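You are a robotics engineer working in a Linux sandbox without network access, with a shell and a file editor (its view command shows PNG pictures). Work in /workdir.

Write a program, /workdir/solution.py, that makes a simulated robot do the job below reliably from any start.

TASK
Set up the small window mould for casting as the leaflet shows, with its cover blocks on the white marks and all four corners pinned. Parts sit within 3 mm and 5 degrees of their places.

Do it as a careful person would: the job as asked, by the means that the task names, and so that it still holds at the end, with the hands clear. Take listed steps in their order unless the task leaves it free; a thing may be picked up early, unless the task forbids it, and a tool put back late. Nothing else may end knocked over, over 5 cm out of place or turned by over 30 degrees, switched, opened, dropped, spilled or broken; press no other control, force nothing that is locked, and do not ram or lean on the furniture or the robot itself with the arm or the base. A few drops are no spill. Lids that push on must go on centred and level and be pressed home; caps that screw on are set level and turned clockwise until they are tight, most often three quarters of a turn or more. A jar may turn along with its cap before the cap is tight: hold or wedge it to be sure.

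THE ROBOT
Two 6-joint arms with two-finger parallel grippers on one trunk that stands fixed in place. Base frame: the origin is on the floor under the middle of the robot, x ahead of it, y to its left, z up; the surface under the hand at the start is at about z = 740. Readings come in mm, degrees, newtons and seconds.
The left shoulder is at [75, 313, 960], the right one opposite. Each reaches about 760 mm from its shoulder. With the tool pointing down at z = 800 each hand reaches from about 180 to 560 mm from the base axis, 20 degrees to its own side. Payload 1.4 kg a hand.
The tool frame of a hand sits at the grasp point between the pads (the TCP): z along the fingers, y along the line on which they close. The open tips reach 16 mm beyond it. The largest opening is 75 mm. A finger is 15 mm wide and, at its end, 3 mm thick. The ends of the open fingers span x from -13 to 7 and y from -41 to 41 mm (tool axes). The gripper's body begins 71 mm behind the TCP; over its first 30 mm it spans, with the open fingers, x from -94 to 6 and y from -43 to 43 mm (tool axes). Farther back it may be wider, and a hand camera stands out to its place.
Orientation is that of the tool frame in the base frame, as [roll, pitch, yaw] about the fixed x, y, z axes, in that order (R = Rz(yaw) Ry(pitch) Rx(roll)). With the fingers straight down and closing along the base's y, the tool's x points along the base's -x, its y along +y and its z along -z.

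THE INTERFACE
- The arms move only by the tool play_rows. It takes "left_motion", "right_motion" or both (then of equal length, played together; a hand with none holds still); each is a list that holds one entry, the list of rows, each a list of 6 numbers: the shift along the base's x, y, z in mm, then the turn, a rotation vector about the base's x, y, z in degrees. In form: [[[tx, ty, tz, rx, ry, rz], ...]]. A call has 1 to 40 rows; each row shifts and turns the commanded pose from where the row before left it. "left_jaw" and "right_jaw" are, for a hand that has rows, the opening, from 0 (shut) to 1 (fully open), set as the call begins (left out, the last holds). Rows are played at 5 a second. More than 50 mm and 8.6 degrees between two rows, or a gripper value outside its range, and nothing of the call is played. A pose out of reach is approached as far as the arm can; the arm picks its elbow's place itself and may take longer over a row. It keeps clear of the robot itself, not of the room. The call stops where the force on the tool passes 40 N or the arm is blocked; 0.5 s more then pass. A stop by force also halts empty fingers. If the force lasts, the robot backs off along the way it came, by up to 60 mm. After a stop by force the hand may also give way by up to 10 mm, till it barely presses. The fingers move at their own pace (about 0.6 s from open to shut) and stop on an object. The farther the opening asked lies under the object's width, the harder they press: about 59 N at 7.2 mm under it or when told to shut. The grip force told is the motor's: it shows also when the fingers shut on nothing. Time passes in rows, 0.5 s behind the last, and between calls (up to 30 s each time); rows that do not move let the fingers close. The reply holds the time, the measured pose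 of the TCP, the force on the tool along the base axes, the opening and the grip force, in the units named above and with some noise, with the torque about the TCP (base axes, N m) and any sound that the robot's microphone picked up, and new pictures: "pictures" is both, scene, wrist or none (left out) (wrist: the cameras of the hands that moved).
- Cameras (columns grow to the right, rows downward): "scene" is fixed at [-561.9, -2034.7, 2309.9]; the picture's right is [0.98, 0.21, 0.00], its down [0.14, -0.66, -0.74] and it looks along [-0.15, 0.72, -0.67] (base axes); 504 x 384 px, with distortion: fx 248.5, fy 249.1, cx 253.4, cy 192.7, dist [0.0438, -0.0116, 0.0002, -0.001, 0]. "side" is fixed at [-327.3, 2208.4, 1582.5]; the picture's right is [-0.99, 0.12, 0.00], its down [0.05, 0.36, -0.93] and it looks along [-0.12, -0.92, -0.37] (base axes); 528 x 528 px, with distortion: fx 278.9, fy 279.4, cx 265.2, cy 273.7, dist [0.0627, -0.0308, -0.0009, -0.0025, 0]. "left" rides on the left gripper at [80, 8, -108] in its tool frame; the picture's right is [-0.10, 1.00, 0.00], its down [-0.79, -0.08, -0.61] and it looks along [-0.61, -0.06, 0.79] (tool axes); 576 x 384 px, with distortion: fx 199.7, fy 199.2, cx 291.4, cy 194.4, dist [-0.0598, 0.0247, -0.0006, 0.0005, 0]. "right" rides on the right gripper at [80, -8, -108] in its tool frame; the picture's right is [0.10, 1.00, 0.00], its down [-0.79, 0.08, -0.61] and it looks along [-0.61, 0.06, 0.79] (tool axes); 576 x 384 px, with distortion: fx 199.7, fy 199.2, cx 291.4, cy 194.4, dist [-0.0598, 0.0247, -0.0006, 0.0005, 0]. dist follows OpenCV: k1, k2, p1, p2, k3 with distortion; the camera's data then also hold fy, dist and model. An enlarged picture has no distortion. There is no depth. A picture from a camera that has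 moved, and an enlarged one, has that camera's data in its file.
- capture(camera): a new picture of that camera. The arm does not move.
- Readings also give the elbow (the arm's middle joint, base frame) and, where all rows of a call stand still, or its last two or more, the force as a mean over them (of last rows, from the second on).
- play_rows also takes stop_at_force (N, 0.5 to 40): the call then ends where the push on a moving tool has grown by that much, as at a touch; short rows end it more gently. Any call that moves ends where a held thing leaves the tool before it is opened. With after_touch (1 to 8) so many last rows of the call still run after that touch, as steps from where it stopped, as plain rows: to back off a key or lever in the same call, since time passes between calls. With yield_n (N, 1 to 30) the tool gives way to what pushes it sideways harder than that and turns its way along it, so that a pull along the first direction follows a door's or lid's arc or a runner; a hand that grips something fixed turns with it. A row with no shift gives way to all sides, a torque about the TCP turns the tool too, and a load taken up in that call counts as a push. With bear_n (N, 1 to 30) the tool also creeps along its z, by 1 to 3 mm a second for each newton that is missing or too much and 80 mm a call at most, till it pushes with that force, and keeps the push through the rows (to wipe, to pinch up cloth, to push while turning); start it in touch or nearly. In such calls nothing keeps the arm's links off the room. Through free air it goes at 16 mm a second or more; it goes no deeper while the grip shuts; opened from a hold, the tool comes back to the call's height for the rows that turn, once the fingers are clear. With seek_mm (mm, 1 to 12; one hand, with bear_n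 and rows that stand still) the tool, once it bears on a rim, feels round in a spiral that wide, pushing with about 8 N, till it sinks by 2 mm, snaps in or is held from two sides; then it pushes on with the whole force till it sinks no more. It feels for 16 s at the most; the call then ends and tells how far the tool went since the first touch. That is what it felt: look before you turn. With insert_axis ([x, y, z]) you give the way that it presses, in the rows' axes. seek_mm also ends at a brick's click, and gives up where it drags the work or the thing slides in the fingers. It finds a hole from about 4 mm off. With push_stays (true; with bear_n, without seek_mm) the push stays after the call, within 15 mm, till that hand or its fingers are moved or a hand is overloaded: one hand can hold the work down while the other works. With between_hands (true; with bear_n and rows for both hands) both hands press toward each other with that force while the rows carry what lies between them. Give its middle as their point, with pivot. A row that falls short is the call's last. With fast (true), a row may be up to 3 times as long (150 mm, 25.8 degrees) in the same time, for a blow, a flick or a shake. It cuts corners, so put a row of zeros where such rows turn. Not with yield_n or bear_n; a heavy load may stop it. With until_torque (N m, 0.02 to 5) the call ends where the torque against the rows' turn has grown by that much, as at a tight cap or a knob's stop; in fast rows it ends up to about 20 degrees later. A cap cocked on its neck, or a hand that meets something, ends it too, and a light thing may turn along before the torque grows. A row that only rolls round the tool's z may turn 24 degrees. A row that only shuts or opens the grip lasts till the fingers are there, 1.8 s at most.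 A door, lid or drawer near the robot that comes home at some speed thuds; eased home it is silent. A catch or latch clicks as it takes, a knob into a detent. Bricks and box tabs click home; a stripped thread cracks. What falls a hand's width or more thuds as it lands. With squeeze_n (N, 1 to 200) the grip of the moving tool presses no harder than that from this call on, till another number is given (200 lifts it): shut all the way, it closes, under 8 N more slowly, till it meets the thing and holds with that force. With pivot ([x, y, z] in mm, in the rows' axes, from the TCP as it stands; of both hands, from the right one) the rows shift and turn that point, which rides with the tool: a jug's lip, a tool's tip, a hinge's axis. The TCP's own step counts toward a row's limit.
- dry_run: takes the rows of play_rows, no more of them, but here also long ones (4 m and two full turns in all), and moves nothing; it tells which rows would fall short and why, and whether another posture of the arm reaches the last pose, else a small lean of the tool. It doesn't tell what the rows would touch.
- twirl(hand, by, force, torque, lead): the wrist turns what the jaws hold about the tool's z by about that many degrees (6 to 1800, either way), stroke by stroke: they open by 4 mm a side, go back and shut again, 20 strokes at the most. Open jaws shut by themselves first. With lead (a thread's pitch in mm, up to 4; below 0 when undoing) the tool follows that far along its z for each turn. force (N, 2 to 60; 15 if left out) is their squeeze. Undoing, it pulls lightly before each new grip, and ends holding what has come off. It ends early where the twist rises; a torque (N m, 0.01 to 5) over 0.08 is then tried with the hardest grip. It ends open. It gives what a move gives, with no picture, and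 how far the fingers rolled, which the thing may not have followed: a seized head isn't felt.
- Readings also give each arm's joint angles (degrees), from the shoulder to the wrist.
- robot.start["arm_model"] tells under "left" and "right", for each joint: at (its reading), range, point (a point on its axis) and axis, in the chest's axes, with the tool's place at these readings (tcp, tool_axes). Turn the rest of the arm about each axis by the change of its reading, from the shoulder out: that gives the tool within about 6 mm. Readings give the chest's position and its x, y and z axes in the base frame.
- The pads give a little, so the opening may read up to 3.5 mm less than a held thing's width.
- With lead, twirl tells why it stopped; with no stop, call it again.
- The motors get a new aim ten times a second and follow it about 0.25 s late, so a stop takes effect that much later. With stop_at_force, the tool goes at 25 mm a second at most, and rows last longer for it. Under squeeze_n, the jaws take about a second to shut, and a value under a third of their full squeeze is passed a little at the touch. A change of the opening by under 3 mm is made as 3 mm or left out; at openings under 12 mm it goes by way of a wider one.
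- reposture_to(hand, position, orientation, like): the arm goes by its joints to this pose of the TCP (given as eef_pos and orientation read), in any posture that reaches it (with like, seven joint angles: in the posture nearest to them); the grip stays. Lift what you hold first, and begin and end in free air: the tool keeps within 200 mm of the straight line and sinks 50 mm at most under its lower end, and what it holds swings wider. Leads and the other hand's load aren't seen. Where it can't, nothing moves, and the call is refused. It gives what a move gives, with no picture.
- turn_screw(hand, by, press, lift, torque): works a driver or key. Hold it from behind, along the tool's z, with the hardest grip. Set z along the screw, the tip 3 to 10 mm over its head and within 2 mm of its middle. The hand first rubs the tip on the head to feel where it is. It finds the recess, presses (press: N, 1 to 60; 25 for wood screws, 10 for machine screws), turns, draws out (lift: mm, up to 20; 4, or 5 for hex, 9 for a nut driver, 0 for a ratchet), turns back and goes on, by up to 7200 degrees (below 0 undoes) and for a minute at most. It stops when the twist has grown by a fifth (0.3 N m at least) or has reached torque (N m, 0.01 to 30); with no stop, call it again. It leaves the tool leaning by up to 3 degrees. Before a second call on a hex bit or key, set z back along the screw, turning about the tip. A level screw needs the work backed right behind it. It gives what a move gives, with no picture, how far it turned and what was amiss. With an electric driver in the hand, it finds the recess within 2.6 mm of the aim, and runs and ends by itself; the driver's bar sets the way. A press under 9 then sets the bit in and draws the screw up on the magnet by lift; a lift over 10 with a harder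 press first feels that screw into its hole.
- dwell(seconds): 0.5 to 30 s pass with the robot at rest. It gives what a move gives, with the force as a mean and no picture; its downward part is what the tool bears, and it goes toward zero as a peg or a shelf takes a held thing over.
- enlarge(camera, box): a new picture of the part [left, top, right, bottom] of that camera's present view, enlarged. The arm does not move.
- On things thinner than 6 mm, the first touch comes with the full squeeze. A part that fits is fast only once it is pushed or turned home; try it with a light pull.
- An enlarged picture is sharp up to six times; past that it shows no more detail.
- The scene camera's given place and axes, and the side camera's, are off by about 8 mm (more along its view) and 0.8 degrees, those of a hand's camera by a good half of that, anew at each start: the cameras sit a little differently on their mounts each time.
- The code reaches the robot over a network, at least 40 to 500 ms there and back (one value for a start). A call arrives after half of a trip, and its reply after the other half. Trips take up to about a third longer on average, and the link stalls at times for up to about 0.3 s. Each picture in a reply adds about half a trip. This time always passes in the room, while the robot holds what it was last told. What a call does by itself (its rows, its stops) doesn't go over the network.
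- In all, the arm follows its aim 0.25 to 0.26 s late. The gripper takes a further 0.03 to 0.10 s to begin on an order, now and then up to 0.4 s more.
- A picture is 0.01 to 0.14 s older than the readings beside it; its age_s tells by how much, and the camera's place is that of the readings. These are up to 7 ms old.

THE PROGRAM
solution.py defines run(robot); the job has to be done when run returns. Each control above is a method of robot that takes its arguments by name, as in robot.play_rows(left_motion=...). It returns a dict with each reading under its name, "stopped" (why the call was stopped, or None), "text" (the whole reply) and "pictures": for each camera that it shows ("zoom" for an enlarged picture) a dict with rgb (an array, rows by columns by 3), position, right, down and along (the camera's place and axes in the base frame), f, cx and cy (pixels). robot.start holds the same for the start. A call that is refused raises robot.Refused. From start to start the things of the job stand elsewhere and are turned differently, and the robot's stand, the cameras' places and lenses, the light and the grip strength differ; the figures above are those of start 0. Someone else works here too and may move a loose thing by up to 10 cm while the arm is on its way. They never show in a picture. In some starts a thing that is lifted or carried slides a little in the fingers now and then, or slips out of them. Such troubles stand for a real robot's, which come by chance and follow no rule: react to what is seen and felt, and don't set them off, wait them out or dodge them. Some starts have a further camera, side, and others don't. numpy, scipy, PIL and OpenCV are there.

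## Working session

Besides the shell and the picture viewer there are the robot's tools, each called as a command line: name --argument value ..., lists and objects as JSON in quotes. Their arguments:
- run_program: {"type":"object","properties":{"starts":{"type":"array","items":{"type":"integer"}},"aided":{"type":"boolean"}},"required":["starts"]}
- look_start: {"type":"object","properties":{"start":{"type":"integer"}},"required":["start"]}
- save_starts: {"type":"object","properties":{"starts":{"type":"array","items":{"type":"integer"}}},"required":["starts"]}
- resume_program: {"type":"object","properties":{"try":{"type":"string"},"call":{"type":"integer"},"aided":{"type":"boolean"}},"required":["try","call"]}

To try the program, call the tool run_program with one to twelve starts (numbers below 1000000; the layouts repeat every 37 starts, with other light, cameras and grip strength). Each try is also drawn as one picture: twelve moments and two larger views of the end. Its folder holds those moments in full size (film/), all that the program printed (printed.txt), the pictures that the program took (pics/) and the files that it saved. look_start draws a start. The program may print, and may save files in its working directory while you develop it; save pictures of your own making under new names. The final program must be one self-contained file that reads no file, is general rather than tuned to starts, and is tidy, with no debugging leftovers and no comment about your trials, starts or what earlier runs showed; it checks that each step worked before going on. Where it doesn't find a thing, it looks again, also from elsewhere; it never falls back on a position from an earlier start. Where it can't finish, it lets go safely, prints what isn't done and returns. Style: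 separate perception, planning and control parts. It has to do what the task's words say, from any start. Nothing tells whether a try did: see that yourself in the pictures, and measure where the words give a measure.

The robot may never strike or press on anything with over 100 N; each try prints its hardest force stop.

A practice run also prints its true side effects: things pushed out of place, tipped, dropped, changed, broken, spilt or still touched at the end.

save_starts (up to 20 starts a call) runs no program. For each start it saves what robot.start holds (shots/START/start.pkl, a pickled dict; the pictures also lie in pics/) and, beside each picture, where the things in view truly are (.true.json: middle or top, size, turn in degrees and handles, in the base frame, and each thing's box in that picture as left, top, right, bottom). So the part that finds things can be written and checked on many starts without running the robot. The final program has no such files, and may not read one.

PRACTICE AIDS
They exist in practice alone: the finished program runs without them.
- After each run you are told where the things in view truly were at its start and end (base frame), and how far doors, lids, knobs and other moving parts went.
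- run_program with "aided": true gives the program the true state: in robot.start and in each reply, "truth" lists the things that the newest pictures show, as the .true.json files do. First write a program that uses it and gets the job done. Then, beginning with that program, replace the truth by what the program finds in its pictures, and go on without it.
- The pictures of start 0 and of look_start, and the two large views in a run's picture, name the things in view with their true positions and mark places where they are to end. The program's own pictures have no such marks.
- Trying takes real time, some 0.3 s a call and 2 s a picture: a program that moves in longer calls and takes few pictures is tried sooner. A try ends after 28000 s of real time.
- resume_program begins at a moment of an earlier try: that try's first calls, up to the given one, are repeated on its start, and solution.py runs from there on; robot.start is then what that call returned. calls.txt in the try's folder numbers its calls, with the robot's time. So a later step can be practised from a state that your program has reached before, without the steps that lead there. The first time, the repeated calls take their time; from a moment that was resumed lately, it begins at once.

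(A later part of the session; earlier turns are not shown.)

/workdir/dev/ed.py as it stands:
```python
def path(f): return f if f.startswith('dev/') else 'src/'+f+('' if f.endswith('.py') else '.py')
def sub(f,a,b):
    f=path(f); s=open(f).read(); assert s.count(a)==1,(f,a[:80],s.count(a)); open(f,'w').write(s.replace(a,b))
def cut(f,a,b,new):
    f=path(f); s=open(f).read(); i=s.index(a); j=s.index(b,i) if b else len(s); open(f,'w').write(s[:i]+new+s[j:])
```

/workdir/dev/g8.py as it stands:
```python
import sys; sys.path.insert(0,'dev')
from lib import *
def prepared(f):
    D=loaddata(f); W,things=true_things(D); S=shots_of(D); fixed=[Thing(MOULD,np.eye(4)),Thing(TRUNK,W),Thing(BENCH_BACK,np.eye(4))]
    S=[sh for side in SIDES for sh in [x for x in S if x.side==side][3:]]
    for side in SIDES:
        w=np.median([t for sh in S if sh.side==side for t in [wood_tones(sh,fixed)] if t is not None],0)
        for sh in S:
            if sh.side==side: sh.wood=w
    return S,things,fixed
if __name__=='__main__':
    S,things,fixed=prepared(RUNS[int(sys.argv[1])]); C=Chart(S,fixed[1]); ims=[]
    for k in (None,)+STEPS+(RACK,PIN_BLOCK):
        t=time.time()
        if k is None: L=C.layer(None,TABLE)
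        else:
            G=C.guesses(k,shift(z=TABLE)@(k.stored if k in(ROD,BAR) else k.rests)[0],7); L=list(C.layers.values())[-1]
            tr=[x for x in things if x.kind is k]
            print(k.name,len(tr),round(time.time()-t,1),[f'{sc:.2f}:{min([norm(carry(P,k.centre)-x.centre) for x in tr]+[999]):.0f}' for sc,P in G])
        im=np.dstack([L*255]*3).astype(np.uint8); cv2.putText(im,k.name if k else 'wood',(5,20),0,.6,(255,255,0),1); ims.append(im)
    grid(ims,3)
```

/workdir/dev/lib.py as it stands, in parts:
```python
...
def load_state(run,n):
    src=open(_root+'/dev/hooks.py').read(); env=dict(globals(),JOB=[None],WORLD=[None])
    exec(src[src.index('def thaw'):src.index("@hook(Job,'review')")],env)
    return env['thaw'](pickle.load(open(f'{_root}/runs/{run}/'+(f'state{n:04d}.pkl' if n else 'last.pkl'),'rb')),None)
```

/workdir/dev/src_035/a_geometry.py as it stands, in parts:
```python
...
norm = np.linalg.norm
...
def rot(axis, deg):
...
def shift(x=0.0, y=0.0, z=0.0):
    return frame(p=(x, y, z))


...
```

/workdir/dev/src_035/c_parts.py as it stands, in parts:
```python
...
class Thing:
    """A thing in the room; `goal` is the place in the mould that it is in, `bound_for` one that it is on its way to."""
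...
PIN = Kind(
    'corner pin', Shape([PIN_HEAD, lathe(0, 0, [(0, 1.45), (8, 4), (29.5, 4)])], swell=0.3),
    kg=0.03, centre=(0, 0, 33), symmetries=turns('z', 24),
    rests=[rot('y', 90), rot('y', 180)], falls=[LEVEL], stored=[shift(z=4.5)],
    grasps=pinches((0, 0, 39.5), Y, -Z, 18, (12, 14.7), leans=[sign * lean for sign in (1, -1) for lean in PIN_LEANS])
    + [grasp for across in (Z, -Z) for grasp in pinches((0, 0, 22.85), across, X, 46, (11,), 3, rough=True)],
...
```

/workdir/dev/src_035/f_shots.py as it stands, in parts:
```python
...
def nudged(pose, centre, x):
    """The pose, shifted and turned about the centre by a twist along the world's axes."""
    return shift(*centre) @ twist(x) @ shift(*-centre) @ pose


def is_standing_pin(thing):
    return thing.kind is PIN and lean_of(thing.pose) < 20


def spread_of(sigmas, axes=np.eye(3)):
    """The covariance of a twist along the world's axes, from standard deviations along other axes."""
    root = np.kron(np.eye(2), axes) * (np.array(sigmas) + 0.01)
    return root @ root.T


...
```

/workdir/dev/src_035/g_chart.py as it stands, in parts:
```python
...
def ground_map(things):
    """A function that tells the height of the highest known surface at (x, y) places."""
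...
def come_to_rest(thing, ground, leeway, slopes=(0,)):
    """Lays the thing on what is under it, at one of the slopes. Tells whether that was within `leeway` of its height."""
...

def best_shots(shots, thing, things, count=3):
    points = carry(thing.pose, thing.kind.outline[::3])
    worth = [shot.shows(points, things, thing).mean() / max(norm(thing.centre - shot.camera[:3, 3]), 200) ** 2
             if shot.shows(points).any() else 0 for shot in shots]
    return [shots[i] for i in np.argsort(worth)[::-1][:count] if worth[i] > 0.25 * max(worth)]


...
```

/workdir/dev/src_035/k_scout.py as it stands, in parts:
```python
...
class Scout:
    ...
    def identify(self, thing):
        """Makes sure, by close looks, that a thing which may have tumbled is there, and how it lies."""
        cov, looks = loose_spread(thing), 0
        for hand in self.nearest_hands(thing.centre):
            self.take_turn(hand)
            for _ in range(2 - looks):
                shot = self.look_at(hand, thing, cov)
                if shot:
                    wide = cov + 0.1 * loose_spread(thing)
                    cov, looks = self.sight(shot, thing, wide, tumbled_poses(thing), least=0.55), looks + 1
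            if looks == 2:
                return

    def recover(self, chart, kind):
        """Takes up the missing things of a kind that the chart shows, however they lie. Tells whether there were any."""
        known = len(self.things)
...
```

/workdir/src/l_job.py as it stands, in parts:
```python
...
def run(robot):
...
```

```bash
cd /workdir; grep -n "MOVE" runs/035_start15/log.txt | tail -4; awk '/^MOVE 9[0-9][0-9] corner/{f=1} f' runs/035_start15/log.txt | tail -62 | cut -c1-190; grep "stock corner" runs/035_start15/log.txt | head -1; sed -n '/^def tumbled_poses/,/^def measure/p' src/f_shots.py
```

```text
492:MOVE 860 corner pin left risk23.0 [333. 299.] lean56 -> [ 82. 241.] lean56 stage grip[-2.9  1.  22.3] askew1
509:MOVE 886 corner pin left risk24.5 [317. 153.] lean55 -> [211.  97.] lean44 stage grip[-0.4 -2.2 20. ] askew1
526:MOVE 913 corner pin left risk6.6 [217.  87.] lean41 -> [-128.  164.] lean52 goal grip[-5.6  0.  18.7] askew0
570:MOVE 975 corner pin left risk22.2 [334. 319.] lean56 -> [ -30. -228.] lean51 stage grip[-3.4  0.1 22.1] askew1
    settle 919 x1 [-0.1 -0.1 -0.9 -0.   0.4 -0. ]
  picked 922 opening 16.1
    settle 927 x2 [-0.2  0.   0.  -0.1  0.   0. ]
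    look 929 l fix[ 0.3 -0.5  0.   0.  -0.  -0.1]
      measure n93 sup0.95 sc37 d[ 0.9 -2.1  0.   0.7  0.   0. ] sig[0.3 0.3 1.3] cam[0. 0. 0.] err[-253.7   -3.    42. ] yaw46 tilt0
    look 932 r fix[ 0.3  0.  -0.1 -0.2 -0.1 -0.2]
      measure n156 sup0.97 sc64 d[ 0.1  0.1  0.5 -0.1 -0.5 -0. ] sig[0.2 0.4 0.4] cam[-0. -0.  0.] err[-253.5   -2.9   42.5] yaw46 tilt0
    settle 934 x1 [ 0.3 -0.2  0.1 -0.  -0.1  0. ]
    settle 936 x2 [-0.4 -0.   0.1  0.2 -0.2  0.1]
  lower 940 True [-0.2  0.4 -0.   0.2 -0.  -0.1]
    look 944 l fix[-0.3 -1.5 -0.1 -0.1  0.  -0. ]
      measure n110 sup0.96 sc43 d[-0.3  0.1 -0.3  0.1  0.2 -0.2] sig[0.4 0.5 1.3] cam[-0.  0.  0.] err[-255.3   -0.3    0.1] yaw46 tilt0
    look 947 l fix[-0.6 -0.4  0.5  0.1  0.1 -0.1]
      measure n128 sup0.91 sc47 d[-0.1  0.1  0.4 -0.1 -0.1 -0.2] sig[0.1 0.1 0.2] cam[-0.  0. -0.] err[-0.3 -0.2  0.4] yaw62 tilt0
  CHECK 947 off [-0.8 -0.2  0.1] [0.8 0. ]
STATE 947 cpu 625
no corner pin can be taken to its place
STATE 947 cpu 632
    look 949 l fix[-0.4  1.   0.9 -0.   0.   0.1]
    look 951 l free
    look 953 l free
    look 955 l free
  stock corner pin [((339.0), (319.0), (0.91), (0.87))] FALLEN
    look 958 l free
      measure n193 sup0.91 sc71 d[ 2.9 -0.5 -1.4  2.6  1.3 -3.4] sig[1.9 1.3 1.6] cam[-0.3  0.6 -0.2] err[ 2.6  0.7 -2.8] yaw-31 tilt91
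    look 961 l fix[-0.3 -1.2  0.9 -0.3  0.  -0.2]
      measure n191 sup0.93 sc70 d[ 1.5 -1.5 -1.7  1.  -2.1 -0. ] sig[1.5 0.6 1.4] cam[-0.1  0.4  0.5] err[ 4.1 -0.9 -4.2] yaw-38 tilt91
  IDENT 961 corner pin at [343. 317.  -1.] z-axis [-1.   0.3 -0.1] err[ 4.1 -0.9 -4.2] yaw-38 tilt91
no corner pin can be taken to its place
STATE 961 cpu 651
    look 963 l free
    look 965 l fix[-1.5 -1.8  0.1  0.   0.  -0.3]
    look 967 l free
    look 969 l fix[-0.5  1.6  2.6 -0.1 -0.2  0.3]
  stock corner pin [((335.0), (317.0), (0.85), (0.87))] FALLEN
    look 972 l fix[-1.7 -0.4  2.1 -0.1 -0.2 -0.1]
      measure n206 sup0.87 sc72 d[-0.1  0.4 -0.1  0.1 -0.7 -0.5] sig[1.4 0.9 1.6] cam[ 0. -0. -0.] err[-4.1 -0.2  0.3] yaw78 tilt91
    look 975 l free
      measure n203 sup0.82 sc62 d[-1.   1.   1.5  1.6 -0.6 -0.1] sig[1.4 0.9 1.4] cam[-0.2 -0.9 -0.3] err[-5.1  0.8  1.9] yaw-52 tilt91
  IDENT 975 corner pin at [334. 319.   6.] z-axis [-1.   0.3 -0. ] err[-5.1  0.8  1.9] yaw-52 tilt91
MOVE 975 corner pin left risk22.2 [334. 319.] lean56 -> [ -30. -228.] lean51 stage grip[-3.4  0.1 22.1] askew1
    settle 978 x1 [ 0.8 -0.4  0.7  0.  -0.2  0.2]
    look 980 l free
      measure n132 sup0.87 sc47 d[ 1.8  1.1 -0.2  0.1  0.3 -0.1] sig[2.1 1.2 0.3] cam[ 0.9 -0.1  2. ] err[-3.4  1.8  1.7] yaw-46 tilt91
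    settle 981 x1 [0.2 0.1 0.4 0.1 0.1 0. ]
a corner pin is not where it was
STATE 985 cpu 681
    look 987 l fix[-0.1  0.4 -0.3  0.1 -0.   0. ]
    look 989 l free
    look 991 l fix[-0.5  0.8 -0.6  0.1 -0.2 -0.1]
    look 993 l fix[-0.4 -0.7  1.  -0.1  0.  -0.1]
  stock corner pin [((338.0), (318.0), (0.93), (0.61))] FALLEN
    look 996 l free
      measure n205 sup0.89 sc71 d[ 2.9  2.  -3.4  3.7 -1.8 -3.4] sig[1.6 1.4 1.7] cam[ 0.1 -0.6  0.2] err[ 1.1  2.  -2.4] yaw-44 tilt91
    look 999 l fix[-0.3 -0.2  0.3  0.2  0.  -0. ]
      measure n191 sup0.90 sc67 d[ 1.  -2.3 -0.  -4.9  1.8  1. ] sig[1.3 0.7 1.3] cam[-0.3  0.9  0.4] err[ 2.1 -0.1 -2.5] yaw60 tilt91
  IDENT 999 corner pin at [341. 318.   1.] z-axis [-1.   0.3 -0.1] err[ 2.1 -0.1 -2.5] yaw60 tilt91
no corner pin can be taken to its place
STATE 999 cpu 700
EXC RuntimeError('dev limit') ['run:2536', 'run:2422', 'finish:2412', 'work:2382']
calls 999 t 3419.3 cpu 693 placed 18
wall {'reposture_to': 1, 'nreposture_to': 3, 'play_rows': 1076, 'nplay_rows': 676, 'play_rowsP': 157, 'nplay_rowsP': 186, 'enlarge': 58, 'nenlarge': 134}
  stock corner pin [((333.0), (299.0), (0.92), (0.86)), ((257.0), (161.0), (0.93), (0.82)), ((317.0), (153.0), (0.89), (0.9)), ((173.0), (171.0), (0.87), (0.89))] 
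def tumbled_poses(thing):
    """The poses of a small thing in all the ways it can lie at its place; the rival poses of a large one."""
    kind = thing.kind
    if not kind.small:
        return rival_poses(thing, (0, -12, 12))
    place = np.r_[carry(thing.pose, kind.middle)[:2], carry(thing.pose, kind.painted.corners)[:, 2].min()]
    poses = [thing.pose]
    for rest, yaw in itertools.product(kind.lies, range(0, 360, 30)):
        pose = flat(*place, yaw) @ shift(*-carry(rest, kind.middle)[:2]) @ rest
        if all(Thing(kind, pose).misfit(other)[1] > 5 for other in poses):
            poses.append(pose)
    return poses


def slipped_poses(thing, tool):
    """The poses of a held thing after it has slid or turned between the pads."""
    pads = tool @ shift(z=11)
    return [pads @ frame(rot('y', turn), (x, 0, z)) @ inv(pads) @ thing.pose
            for turn, x, z in itertools.product((0, 14, -14, 28, -28), (0, 7, -7), (0, 7, -7))]


def bar_ends(shot, thing, things):
    """For each end of a round bar that the shot shows: how far along its axis it is off, and the variance of that.

    The end is where the bar's side stops looking as it does farther in.
    """
    half, radius = thing.kind.shape.corners[:, :2].max(0)
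    eye, beyond = carry(inv(thing.pose), shot.camera[:3, 3]), np.arange(-70, 36, 0.25)
    angles = np.arctan2(eye[2], eye[1]) + np.radians(np.linspace(-36, 36, 5))
    for sign in (1, -1):
        side = np.stack(np.broadcast_arrays(sign * (half + beyond[:, None]), radius * np.cos(angles), radius * np.sin(angles)), -1)
        side = carry(thing.pose, side)
        unhidden, found = shot.shows(side[:, 2], things, thing), []
        for view in shot.views:
            local = carry(inv(view.stated) @ shot.views[0].stated @ inv(shot.camera), side)
            seen, pixels = unhidden & view.shows(local[:, 2]), view.project(local)
            red, green, blue = np.log(view.colours(pixels) + 8).transpose(2, 0, 1)
            looks = ndimage.gaussian_filter1d(np.dstack([red - green, blue - green, green / 4]), 1.5, axis=0)
            end = -18.0
            for _ in range(2):
                inner = seen & (beyond < end - 3) & (beyond > end - 30)
                if inner.sum() < 30:
                    break
                unlike = norm(looks - np.median(looks[inner], axis=0), axis=2).mean(1)
                evidence = np.clip(1 - unlike / (2 * np.percentile(unlike[inner], 75) + 0.035), -0.7, 0.7) * seen
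                total = np.cumsum(evidence)
                k = np.argmax(total)
                end = beyond[k]
            else:
                if 40 < k < len(beyond) - 24 and seen[k - 16:k + 16].all() and total[k] - total[k + 20] > 4:
                    mm_per_pixel = 0.25 / norm(pixels[k + 1, 2] - pixels[k, 2])
                    face = radius * max(sign * eye[0] - half, 0) / norm(eye[1:])
                    found.append((sign * (end - face), 0.3 + mm_per_pixel ** 2 + face ** 2))
        if found:
            yield min(found, key=lambda entry: entry[1])


def measure(shot, thing, things, cov, starts=None):
```

```bash
cd /workdir; export OMP_NUM_THREADS=1; cat > dev/ee.py <<'E'
from ed import *
sub('g_chart','''def best_shots(''','''def bed_down(thing, cov, ground):
    """Corrects the pose of a small thing, whose covariance is cov, if it seems to lie flat on what is under it."""
    kind, centre = thing.kind, thing.centre
    ups = (np.array(kind.lies)[:, None] @ kind.symmetries)[..., 2, :3].reshape(-1, 3) @ thing.pose[:3, :3].T
    tilt = np.degrees(np.cross(ups[np.argmax(ups[:, 2])], Z))
    level = Thing(kind, nudged(thing.pose, centre, np.r_[0, 0, 0, tilt]))
    if norm(tilt) < 13 and come_to_rest(level, ground, 7):
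        thing.pose = shift(*cov[:2, 2] / cov[2, 2] * (level.centre - centre)[2]) @ level.pose


def best_shots(''')
sub('k_scout','''            if looks == 2:
                return
''','''            if looks == 2:
                break
        if thing.kind.small and not is_standing_pin(thing):
            bed_down(thing, cov, ground_map([other for other in self.things if other is not thing]))
''')
E
python dev/ee.py; cat > dev/q2.py <<'E'
from lib import *
J=load_state('035_start15',961)
t=[t for t in J.things if t.kind is PIN and t.goal is None] 
t=t[0] if t else J.lost[0]
print(t.centre,t.pose[:3,2])
c=spread_of((2,.5,.5,1,1,1),rot('y',40))
bed_down(t,c,ground_map([o for o in J.things if o is not t])); print(t.centre,t.pose[:3,2])
E
python dev/q2.py; K=6 timeout 300 python dev/p1.py 2; K=0 timeout 200 python dev/p1.py 11
```

```text
[343.42 317.13  -0.79] [-0.95  0.29 -0.06]
[338.68 317.13   3.85] [-0.96  0.29 -0.  ]
2 corne: l11.4(0,0)>199,-0 l5.5(42,48) l11.6(10,10)>54,196 l5.5(42,48) l11.9(25,20)>192,7 r5.5(46,44) l12.0(30,0)>58,186 l5.5(42,48) 16s
11 cover: r9.8(6,6)>-22,-22 l4.3(0,0) r5.5(6,6) r10.7(42,42)>5,-6 l4.5(12,12) r19.7(53,53)*>-127,-33 r5.3(12,12) 9s
```

```bash
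cd /workdir; export OMP_NUM_THREADS=1; head -30 dev/g9.py; python - <<'E'
import subprocess,resource,time
t=time.time(); print(subprocess.run(['python','dev/g9.py','7'],capture_output=True,text=True).stdout[-1500:]); print(resource.getrusage(resource.RUSAGE_CHILDREN).ru_maxrss/1024,time.time()-t)
E
```

```text
from g8 import *
def err(t,tr):
    if not tr: return 999,0
    x=min(tr,key=lambda x:norm(x.centre-t.centre)); d=norm(x.centre-t.centre)
    a=min(norm(rotvec((inv(x.pose@S)@t.pose)[:3,:3])) for S in t.kind.symmetries)
    return d,a
for s in map(int,sys.argv[1:]):
    S,truth,things=prepared(RUNS[s]); C=Chart(S,things[1]); t0=time.time(); line=f'{s}:'
    for k in (LONG_WALL,SHORT_WALL,FRAME,PIN_BLOCK,RACK,BAR,ROD,PIN,BLOCK):
        n=len(k.goals) or 1; tr=[x for x in truth if x.kind is k]
        rests=k.stored if k in(ROD,BAR) else k.rests+k.stored
        F=find_things(C,k,things,n+1); things+=F[:n]
        line+=f' {k.name.split()[-1]}'+('!' if len(F)<n else '')+'['+' '.join('%.0f/%.0f'%(100*t.dev[0],100*t.dev[1])+(':%.0f,%.0f'%err(t,tr) if max(err(t,tr)[0]/2,err(t,tr)[1]/8)>1 else '') for t in F)+']'
    print(line,round(time.time()-t0),flush=True)
    pass
7: wall[93/53 92/42] wall[96/56 81/59] frame[72/61:2,0] block[93/72] rest[57/52] bar[84/83:7,0 82/86:3,0 77/79:6,0 66/90:6,0] rod[89/69:9,0 84/66:11,0] pin[86/92:3,0 88/84:3,3 85/90 87/84] block[89/90 88/87 80/88 64/94 59/68:292,28] 38

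359.34375 40.58915948867798
```

run_program --starts '[1,2,3,7,8,10,11,19]' --aided true

```text
start 1: the program ran to its end; ended at 1571 s after 472 calls; force stops 1, the hardest at 40 N; side effects: none; picture: runs/037_start1/film.png
truly, at the start (base frame, mm): cover block middle [678.0, -461.0, 748.0], turned -5.0 degrees; cover block middle [683.0, -297.0, 748.0], turned 129.0 degrees; cover block middle [349.0, -489.0, 748.0], turned 24.0 degrees; cover block middle [539.0, -485.0, 748.0], turned -106.0 degrees; short grille bar middle [458.0, -226.0, 762.0], turned 7.0 degrees; short grille bar middle [462.0, -264.0, 762.0], turned 7.0 degrees; short grille bar middle [467.0, -302.0, 762.0], turned 7.0 degrees; short grille bar middle [471.0, -339.0, 762.0], turned 7.0 degrees; ribbed rod middle [476.0, -377.0, 759.0], turned 7.0 degrees; ribbed rod middle [481.0, -415.0, 759.0], turned 7.0 degrees; core frame middle [695.0, -17.0, 749.0], turned -100.0 degrees; long mould wall middle [486.0, 350.0, 765.0], turned -3.0 degrees; long mould wall middle [494.0, 476.0, 765.0], turned 176.0 degrees; short mould wall middle [417.0, 220.0, 767.0], turned 1.0 degrees; short mould wall middle [434.0, 287.0, 767.0], turned -2.0 degrees; corner pin middle [618.0, 241.0, 767.0], turned -163.0 degrees
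truly, at the end (base frame, mm): cover block middle [692.0, -299.0, 748.0], turned 134.0 degrees; short grille bar middle [458.0, -226.0, 762.0], turned 7.0 degrees; short grille bar middle [462.0, -264.0, 762.0], turned 7.0 degrees; short grille bar middle [467.0, -302.0, 762.0], turned 7.0 degrees; short grille bar middle [471.0, -339.0, 762.0], turned 7.0 degrees; ribbed rod middle [476.0, -377.0, 759.0], turned 7.0 degrees; core frame middle [695.0, -17.0, 749.0], turned -100.0 degrees; long mould wall middle [486.0, 350.0, 765.0], turned -3.0 degrees; long mould wall middle [494.0, 476.0, 765.0], turned 176.0 degrees; short mould wall middle [417.0, 220.0, 767.0], turned 1.0 degrees; short mould wall middle [434.0, 287.0, 767.0], turned -2.0 degrees; corner pin middle [618.0, 241.0, 767.0], turned -163.0 degrees; corner pin middle [775.0, 347.0, 749.0], turned 180.0 degrees; corner pin middle [735.0, 234.0, 749.0], turned 103.0 degrees; corner pin middle [634.0, 177.0, 749.0], turned 88.0 degrees; bar rest middle [469.0, -321.0, 751.0], turned -83.0 degrees
solution.py:291: RuntimeWarning: invalid value encountered in arccos
  return norm(off * (1, 0.5 if kind.shape.endless else 1, 0.6)), np.degrees(np.arccos(min(cosines.min(1).max(), 1)))
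EXC RuntimeError('dev limit') ['run:2635', 'run:2512', 'finish:2497', 'work:2467']
calls 472 t 1571.0 cpu 312 placed 3
wall {'reposture_to': 1, 'nreposture_to': 3, 'play_rows': 483, 'nplay_rows': 296, 'play_rowsP': 113, 'nplay_rowsP': 121, 'enlarge': 26, 'nenlarge': 52}

start 2: the program ran to its end; ended at 3496 s after 1181 calls; force stops 0; side effects: none; picture: runs/037_start2/film.png
truly, at the start (base frame, mm): cover block middle [562.0, -356.0, 748.0], turned 117.0 degrees; cover block middle [443.0, -134.0, 748.0], turned -31.0 degrees; cover block middle [389.0, -229.0, 748.0], turned -132.0 degrees; cover block middle [352.0, -413.0, 748.0], turned -43.0 degrees; short grille bar middle [241.0, -132.0, 762.0], turned 0.0 degrees; short grille bar middle [241.0, -170.0, 762.0], turned 0.0 degrees; short grille bar middle [241.0, -208.0, 762.0], turned 0.0 degrees; short grille bar middle [241.0, -246.0, 762.0], turned 0.0 degrees; ribbed rod middle [241.0, -284.0, 759.0], turned 0.0 degrees; ribbed rod middle [241.0, -322.0, 759.0], turned 0.0 degrees; core frame middle [591.0, 191.0, 749.0], turned -96.0 degrees; long mould wall middle [378.0, 455.0, 765.0], turned -4.0 degrees; long mould wall middle [341.0, 516.0, 765.0], turned 0.0 degrees; short mould wall middle [284.0, 330.0, 767.0], turned -3.0 degrees; short mould wall middle [319.0, 388.0, 767.0], turned 3.0 degrees; corner pin middle [276.0, 585.0, 749.0], turned -149.0 degrees
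truly, at the end (base frame, mm): cover block middle [239.0, 0.0, 753.0], turned -90.0 degrees; cover block middle [422.0, 199.0, 753.0], turned -90.0 degrees; short grille bar middle [330.0, 78.0, 770.0], turned 0.0 degrees; short grille bar middle [331.0, 165.0, 770.0], turned 0.0 degrees; short grille bar middle [332.0, 35.0, 770.0], turned 0.0 degrees; short grille bar middle [329.0, 122.0, 770.0], turned 0.0 degrees; ribbed rod middle [422.0, 101.0, 758.0], turned 90.0 degrees; ribbed rod middle [239.0, 99.0, 758.0], turned 90.0 degrees; core frame middle [330.0, 100.0, 786.0], turned -90.0 degrees; long mould wall middle [456.0, 99.0, 770.0], turned -90.0 degrees; long mould wall middle [203.0, 101.0, 770.0], turned 90.0 degrees; short mould wall middle [331.0, 263.0, 772.0], turned 0.0 degrees; short mould wall middle [330.0, -63.0, 772.0], turned 180.0 degrees; corner pin middle [203.0, 264.0, 791.0], turned 15.0 degrees; corner pin middle [202.0, -63.0, 791.0], turned -123.0 degrees; corner pin middle [459.0, 264.0, 791.0], turned -166.0 degrees
STATE 1180 cpu 331
calls 1181 t 3496.1 cpu 328 placed 19
wall {'reposture_to': 1, 'nreposture_to': 3, 'play_rows': 1365, 'nplay_rows': 807, 'play_rowsP': 186, 'nplay_rowsP': 205, 'enlarge': 77, 'nenlarge': 166}

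start 3: the program ran to its end; ended at 2616 s after 820 calls; force stops 0; side effects: none; picture: runs/037_start3/film.png
truly, at the start (base frame, mm): cover block middle [536.0, -469.0, 748.0], turned -152.0 degrees; cover block middle [405.0, -507.0, 748.0], turned -169.0 degrees; cover block middle [539.0, -231.0, 748.0], turned -25.0 degrees; cover block middle [630.0, -272.0, 748.0], turned -103.0 degrees; short grille bar middle [382.0, -228.0, 762.0], turned -2.0 degrees; short grille bar middle [380.0, -266.0, 762.0], turned -2.0 degrees; short grille bar middle [379.0, -303.0, 762.0], turned -2.0 degrees; short grille bar middle [378.0, -341.0, 762.0], turned -2.0 degrees; ribbed rod middle [377.0, -379.0, 759.0], turned -2.0 degrees; ribbed rod middle [375.0, -417.0, 759.0], turned -2.0 degrees; core frame middle [692.0, 44.0, 749.0], turned -83.0 degrees; long mould wall middle [439.0, 532.0, 765.0], turned 18.0 degrees; long mould wall middle [439.0, 426.0, 765.0], turned 179.0 degrees; short mould wall middle [419.0, 240.0, 767.0], turned 2.0 degrees; short mould wall middle [388.0, 325.0, 767.0], turned 6.0 degrees; corner pin middle [726.0, 270.0, 749.0], turned -7.0 degrees
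truly, at the end (base frame, mm): cover block middle [523.0, 99.0, 753.0], turned -90.0 degrees; short grille bar middle [428.0, 66.0, 770.0], turned 0.0 degrees; short grille bar middle [428.0, -66.0, 770.0], turned 0.0 degrees; short grille bar middle [429.0, -22.0, 770.0], turned 0.0 degrees; short grille bar middle [431.0, 22.0, 770.0], turned 0.0 degrees; ribbed rod middle [339.0, -1.0, 758.0], turned 90.0 degrees; ribbed rod middle [522.0, -1.0, 758.0], turned 90.0 degrees; core frame middle [430.0, -1.0, 786.0], turned -90.0 degrees; long mould wall middle [556.0, 1.0, 770.0], turned -90.0 degrees; long mould wall middle [304.0, 0.0, 770.0], turned 90.0 degrees; short mould wall middle [430.0, 163.0, 772.0], turned 0.0 degrees; short mould wall middle [429.0, -163.0, 772.0], turned -180.0 degrees; corner pin middle [726.0, 270.0, 749.0], turned -7.0 degrees; corner pin middle [585.0, 270.0, 749.0], turned -166.0 degrees; corner pin middle [519.0, 291.0, 749.0], turned 5.0 degrees; pin block middle [640.0, 265.0, 757.0], turned -90.0 degrees
EXC RuntimeError('dev limit') ['run:2635', 'run:2512', 'finish:2497', 'work:2467']
calls 820 t 2616.0 cpu 296 placed 15
wall {'reposture_to': 2, 'nreposture_to': 6, 'play_rows': 960, 'nplay_rows': 535, 'play_rowsP': 157, 'nplay_rowsP': 153, 'enlarge': 73, 'nenlarge': 126}

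start 7: the program ran to its end; ended at 3115 s after 1036 calls; force stops 0; side effects: none; picture: runs/037_start7/film.png
truly, at the start (base frame, mm): cover block middle [424.0, -237.0, 748.0], turned -52.0 degrees; cover block middle [516.0, -320.0, 748.0], turned -5.0 degrees; cover block middle [498.0, -398.0, 748.0], turned 92.0 degrees; cover block middle [531.0, -247.0, 748.0], turned -83.0 degrees; short grille bar middle [225.0, -143.0, 762.0], turned 11.0 degrees; short grille bar middle [232.0, -180.0, 762.0], turned 11.0 degrees; short grille bar middle [239.0, -218.0, 762.0], turned 11.0 degrees; short grille bar middle [246.0, -255.0, 762.0], turned 11.0 degrees; ribbed rod middle [253.0, -292.0, 759.0], turned 11.0 degrees; ribbed rod middle [261.0, -330.0, 759.0], turned 11.0 degrees; core frame middle [594.0, -9.0, 749.0], turned 97.0 degrees; long mould wall middle [382.0, 464.0, 765.0], turned -4.0 degrees; long mould wall middle [345.0, 519.0, 765.0], turned 0.0 degrees; short mould wall middle [325.0, 339.0, 767.0], turned -7.0 degrees; short mould wall middle [320.0, 398.0, 767.0], turned 0.0 degrees; corner pin middle [664.0, 261.0, 749.0], turned -41.0 degrees
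truly, at the end (base frame, mm): cover block middle [423.0, 201.0, 753.0], turned -90.0 degrees; cover block middle [422.0, 1.0, 753.0], turned -90.0 degrees; short grille bar middle [330.0, 122.0, 770.0], turned 0.0 degrees; short grille bar middle [330.0, 166.0, 770.0], turned 0.0 degrees; short grille bar middle [328.0, 35.0, 770.0], turned 0.0 degrees; short grille bar middle [330.0, 79.0, 770.0], turned 0.0 degrees; ribbed rod middle [422.0, 101.0, 758.0], turned 90.0 degrees; core frame middle [330.0, 100.0, 786.0], turned 90.0 degrees; long mould wall middle [456.0, 100.0, 770.0], turned -90.0 degrees; long mould wall middle [203.0, 100.0, 770.0], turned 90.0 degrees; short mould wall middle [329.0, -63.0, 772.0], turned 180.0 degrees; short mould wall middle [330.0, 262.0, 772.0], turned 0.0 degrees; corner pin middle [457.0, -65.0, 791.0], turned 136.0 degrees; corner pin middle [458.0, 263.0, 791.0], turned 15.0 degrees; bar rest middle [243.0, -239.0, 751.0], turned -79.0 degrees; pin block middle [540.0, 365.0, 757.0], turned -90.0 degrees
STATE 1035 cpu 232
calls 1036 t 3114.5 cpu 229 placed 19
wall {'reposture_to': 1, 'nreposture_to': 2, 'play_rows': 1185, 'nplay_rows': 695, 'play_rowsP': 181, 'nplay_rowsP': 190, 'enlarge': 76, 'nenlarge': 149}

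start 8: the program ran to its end; ended at 2527 s after 902 calls; force stops 0; side effects: none; picture: runs/037_start8/film.png
truly, at the start (base frame, mm): cover block middle [593.0, -398.0, 748.0], turned -172.0 degrees; cover block middle [520.0, -456.0, 748.0], turned 4.0 degrees; cover block middle [344.0, -470.0, 748.0], turned -160.0 degrees; short grille bar middle [382.0, -217.0, 762.0], turned 1.0 degrees; short grille bar middle [383.0, -255.0, 762.0], turned 1.0 degrees; short grille bar middle [384.0, -293.0, 762.0], turned 1.0 degrees; short grille bar middle [384.0, -331.0, 762.0], turned 1.0 degrees; ribbed rod middle [385.0, -369.0, 759.0], turned 1.0 degrees; ribbed rod middle [386.0, -407.0, 759.0], turned 1.0 degrees; core frame middle [641.0, -25.0, 749.0], turned 79.0 degrees; long mould wall middle [427.0, 354.0, 765.0], turned -4.0 degrees; long mould wall middle [384.0, 417.0, 765.0], turned 1.0 degrees; short mould wall middle [365.0, 232.0, 767.0], turned -2.0 degrees; short mould wall middle [364.0, 286.0, 767.0], turned 2.0 degrees; corner pin middle [578.0, 185.0, 749.0], turned -82.0 degrees; corner pin middle [634.0, 356.0, 749.0], turned -172.0 degrees
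truly, at the end (base frame, mm): cover block middle [473.0, 100.0, 753.0], turned -90.0 degrees; short grille bar middle [380.0, 66.0, 770.0], turned 0.0 degrees; short grille bar middle [380.0, 22.0, 770.0], turned 0.0 degrees; short grille bar middle [379.0, -22.0, 770.0], turned 0.0 degrees; ribbed rod middle [473.0, 1.0, 758.0], turned 90.0 degrees; core frame middle [380.0, 0.0, 786.0], turned 90.0 degrees; long mould wall middle [507.0, 0.0, 770.0], turned -90.0 degrees; long mould wall middle [254.0, 0.0, 770.0], turned 90.0 degrees; short mould wall middle [380.0, 163.0, 772.0], turned 0.0 degrees; short mould wall middle [381.0, -164.0, 772.0], turned 0.0 degrees; corner pin middle [507.0, 164.0, 791.0], turned -17.0 degrees; bar rest middle [384.0, -312.0, 751.0], turned -89.0 degrees
STATE 901 cpu 228
calls 902 t 2527.4 cpu 225 placed 19
wall {'reposture_to': 1, 'nreposture_to': 3, 'play_rows': 1018, 'nplay_rows': 593, 'play_rowsP': 167, 'nplay_rowsP': 176, 'enlarge': 58, 'nenlarge': 130}

start 10: the program ran to its end; ended at 3378 s after 1152 calls; force stops 0; side effects: none; picture: runs/037_start10/film.png
truly, at the start (base frame, mm): cover block middle [545.0, -212.0, 748.0], turned -37.0 degrees; cover block middle [608.0, -205.0, 748.0], turned -74.0 degrees; cover block middle [650.0, -378.0, 748.0], turned -123.0 degrees; cover block middle [560.0, -278.0, 748.0], turned -52.0 degrees; short grille bar middle [418.0, -166.0, 762.0], turned -21.0 degrees; short grille bar middle [404.0, -201.0, 762.0], turned -21.0 degrees; short grille bar middle [390.0, -237.0, 762.0], turned -21.0 degrees; short grille bar middle [377.0, -272.0, 762.0], turned -21.0 degrees; ribbed rod middle [363.0, -308.0, 759.0], turned -21.0 degrees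; ribbed rod middle [349.0, -343.0, 759.0], turned -21.0 degrees; core frame middle [637.0, 8.0, 749.0], turned -80.0 degrees; long mould wall middle [378.0, 457.0, 765.0], turned 4.0 degrees; long mould wall middle [380.0, 522.0, 765.0], turned 0.0 degrees; short mould wall middle [357.0, 320.0, 767.0], turned 0.0 degrees; short mould wall middle [368.0, 381.0, 767.0], turned 6.0 degrees; corner pin middle [584.0, 285.0, 749.0], turned -47.0 degrees
truly, at the end (base frame, mm): cover block middle [472.0, 201.0, 753.0], turned 90.0 degrees; short grille bar middle [381.0, 167.0, 770.0], turned 0.0 degrees; short grille bar middle [381.0, 78.0, 770.0], turned 0.0 degrees; short grille bar middle [378.0, 34.0, 770.0], turned 0.0 degrees; short grille bar middle [380.0, 122.0, 770.0], turned 0.0 degrees; ribbed rod middle [472.0, 102.0, 758.0], turned 90.0 degrees; core frame middle [380.0, 101.0, 786.0], turned -90.0 degrees; long mould wall middle [254.0, 100.0, 770.0], turned 90.0 degrees; long mould wall middle [506.0, 101.0, 770.0], turned -90.0 degrees; short mould wall middle [380.0, -61.0, 772.0], turned -180.0 degrees; short mould wall middle [381.0, 264.0, 772.0], turned 0.0 degrees; corner pin middle [508.0, 265.0, 791.0], turned 16.0 degrees; corner pin middle [253.0, 265.0, 791.0], turned 24.0 degrees; corner pin middle [252.0, -63.0, 791.0], turned 176.0 degrees; bar rest middle [383.0, -255.0, 751.0], turned -111.0 degrees
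STATE 1151 cpu 228
calls 1152 t 3378.2 cpu 225 placed 19
wall {'reposture_to': 0, 'nreposture_to': 2, 'play_rows': 1390, 'nplay_rows': 803, 'play_rowsP': 182, 'nplay_rowsP': 189, 'enlarge': 76, 'nenlarge': 158}

start 11: the program ran to its end; ended at 1526 s after 452 calls; force stops 1, the hardest at 40 N; side effects: none; picture: runs/037_start11/film.png
truly, at the start (base frame, mm): cover block middle [512.0, -462.0, 748.0], turned -163.0 degrees; cover block middle [726.0, -104.0, 748.0], turned -27.0 degrees; cover block middle [539.0, -365.0, 748.0], turned 12.0 degrees; cover block middle [641.0, -50.0, 748.0], turned -151.0 degrees; short grille bar middle [311.0, -163.0, 762.0], turned 9.0 degrees; short grille bar middle [317.0, -201.0, 762.0], turned 9.0 degrees; short grille bar middle [323.0, -238.0, 762.0], turned 9.0 degrees; short grille bar middle [329.0, -276.0, 762.0], turned 9.0 degrees; ribbed rod middle [336.0, -313.0, 759.0], turned 9.0 degrees; ribbed rod middle [342.0, -351.0, 759.0], turned 9.0 degrees; core frame middle [635.0, 100.0, 749.0], turned -90.0 degrees; long mould wall middle [401.0, 461.0, 765.0], turned 0.0 degrees; long mould wall middle [395.0, 518.0, 765.0], turned 0.0 degrees; short mould wall middle [356.0, 320.0, 767.0], turned 3.0 degrees; short mould wall middle [340.0, 405.0, 767.0], turned 0.0 degrees; corner pin middle [562.0, 273.0, 749.0], turned 128.0 degrees
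truly, at the end (base frame, mm): cover block middle [767.0, -88.0, 748.0], turned 2.0 degrees; cover block middle [472.0, 200.0, 753.0], turned 90.0 degrees; cover block middle [472.0, -1.0, 753.0], turned -89.0 degrees; short grille bar middle [311.0, -163.0, 762.0], turned 9.0 degrees; short grille bar middle [317.0, -201.0, 762.0], turned 9.0 degrees; short grille bar middle [323.0, -238.0, 762.0], turned 9.0 degrees; short grille bar middle [329.0, -276.0, 762.0], turned 9.0 degrees; ribbed rod middle [336.0, -313.0, 759.0], turned 9.0 degrees; ribbed rod middle [342.0, -351.0, 759.0], turned 9.0 degrees; core frame middle [635.0, 100.0, 749.0], turned -90.0 degrees; long mould wall middle [401.0, 461.0, 765.0], turned 0.0 degrees; long mould wall middle [395.0, 518.0, 765.0], turned 0.0 degrees; short mould wall middle [356.0, 320.0, 767.0], turned 3.0 degrees; short mould wall middle [340.0, 405.0, 767.0], turned 0.0 degrees; corner pin middle [562.0, 273.0, 749.0], turned 128.0 degrees; corner pin middle [629.0, 486.0, 749.0], turned 26.0 degrees
EXC RuntimeError('dev limit') ['run:2635', 'run:2512', 'finish:2497', 'work:2467']
calls 452 t 1525.5 cpu 242 placed 3
wall {'reposture_to': 1, 'nreposture_to': 3, 'play_rows': 461, 'nplay_rows': 279, 'play_rowsP': 124, 'nplay_rowsP': 133, 'enlarge': 19, 'nenlarge': 37}

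start 19: the program ran to its end; ended at 3221 s after 996 calls; force stops 1, the hardest at 40 N; side effects: none; picture: runs/037_start19/film.png
truly, at the start (base frame, mm): cover block middle [516.0, -423.0, 748.0], turned 2.0 degrees; cover block middle [357.0, -372.0, 748.0], turned -59.0 degrees; cover block middle [680.0, -167.0, 748.0], turned 15.0 degrees; cover block middle [558.0, -141.0, 748.0], turned -37.0 degrees; short grille bar middle [397.0, -125.0, 762.0], turned 2.0 degrees; short grille bar middle [399.0, -163.0, 762.0], turned 2.0 degrees; short grille bar middle [401.0, -201.0, 762.0], turned 2.0 degrees; short grille bar middle [402.0, -239.0, 762.0], turned 2.0 degrees; ribbed rod middle [404.0, -277.0, 759.0], turned 2.0 degrees; ribbed rod middle [406.0, -315.0, 759.0], turned 2.0 degrees; core frame middle [685.0, 100.0, 749.0], turned -90.0 degrees; long mould wall middle [421.0, 455.0, 765.0], turned -1.0 degrees; long mould wall middle [472.0, 618.0, 765.0], turned -178.0 degrees; short mould wall middle [400.0, 334.0, 767.0], turned -1.0 degrees; short mould wall middle [403.0, 389.0, 767.0], turned -3.0 degrees; corner pin middle [658.0, 264.0, 749.0], turned 160.0 degrees
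truly, at the end (base frame, mm): short grille bar middle [430.0, 34.0, 770.0], turned 0.0 degrees; short grille bar middle [430.0, 166.0, 770.0], turned 0.0 degrees; short grille bar middle [428.0, 123.0, 770.0], turned 0.0 degrees; short grille bar middle [428.0, 77.0, 770.0], turned 0.0 degrees; core frame middle [429.0, 100.0, 786.0], turned -90.0 degrees; long mould wall middle [556.0, 101.0, 770.0], turned -90.0 degrees; long mould wall middle [303.0, 100.0, 770.0], turned 90.0 degrees; short mould wall middle [430.0, -64.0, 772.0], turned -180.0 degrees; short mould wall middle [430.0, 264.0, 772.0], turned 0.0 degrees; corner pin middle [808.0, 396.0, 749.0], turned 151.0 degrees; pin block middle [638.0, 365.0, 757.0], turned -90.0 degrees; leaflet middle [895.0, 92.0, 873.0], turned -88.0 degrees; mould pallet middle [430.0, 100.0, 764.0], turned -90.0 degrees; bar rest middle [402.0, -220.0, 751.0], turned -88.0 degrees
EXC RuntimeError('dev limit') ['run:2635', 'run:2512', 'finish:2497', 'work:2467']
calls 996 t 3220.6 cpu 280 placed 18
wall {'reposture_to': 1, 'nreposture_to': 3, 'play_rows': 1184, 'nplay_rows': 655, 'play_rowsP': 195, 'nplay_rowsP': 195, 'enlarge': 84, 'nenlarge': 143}
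```

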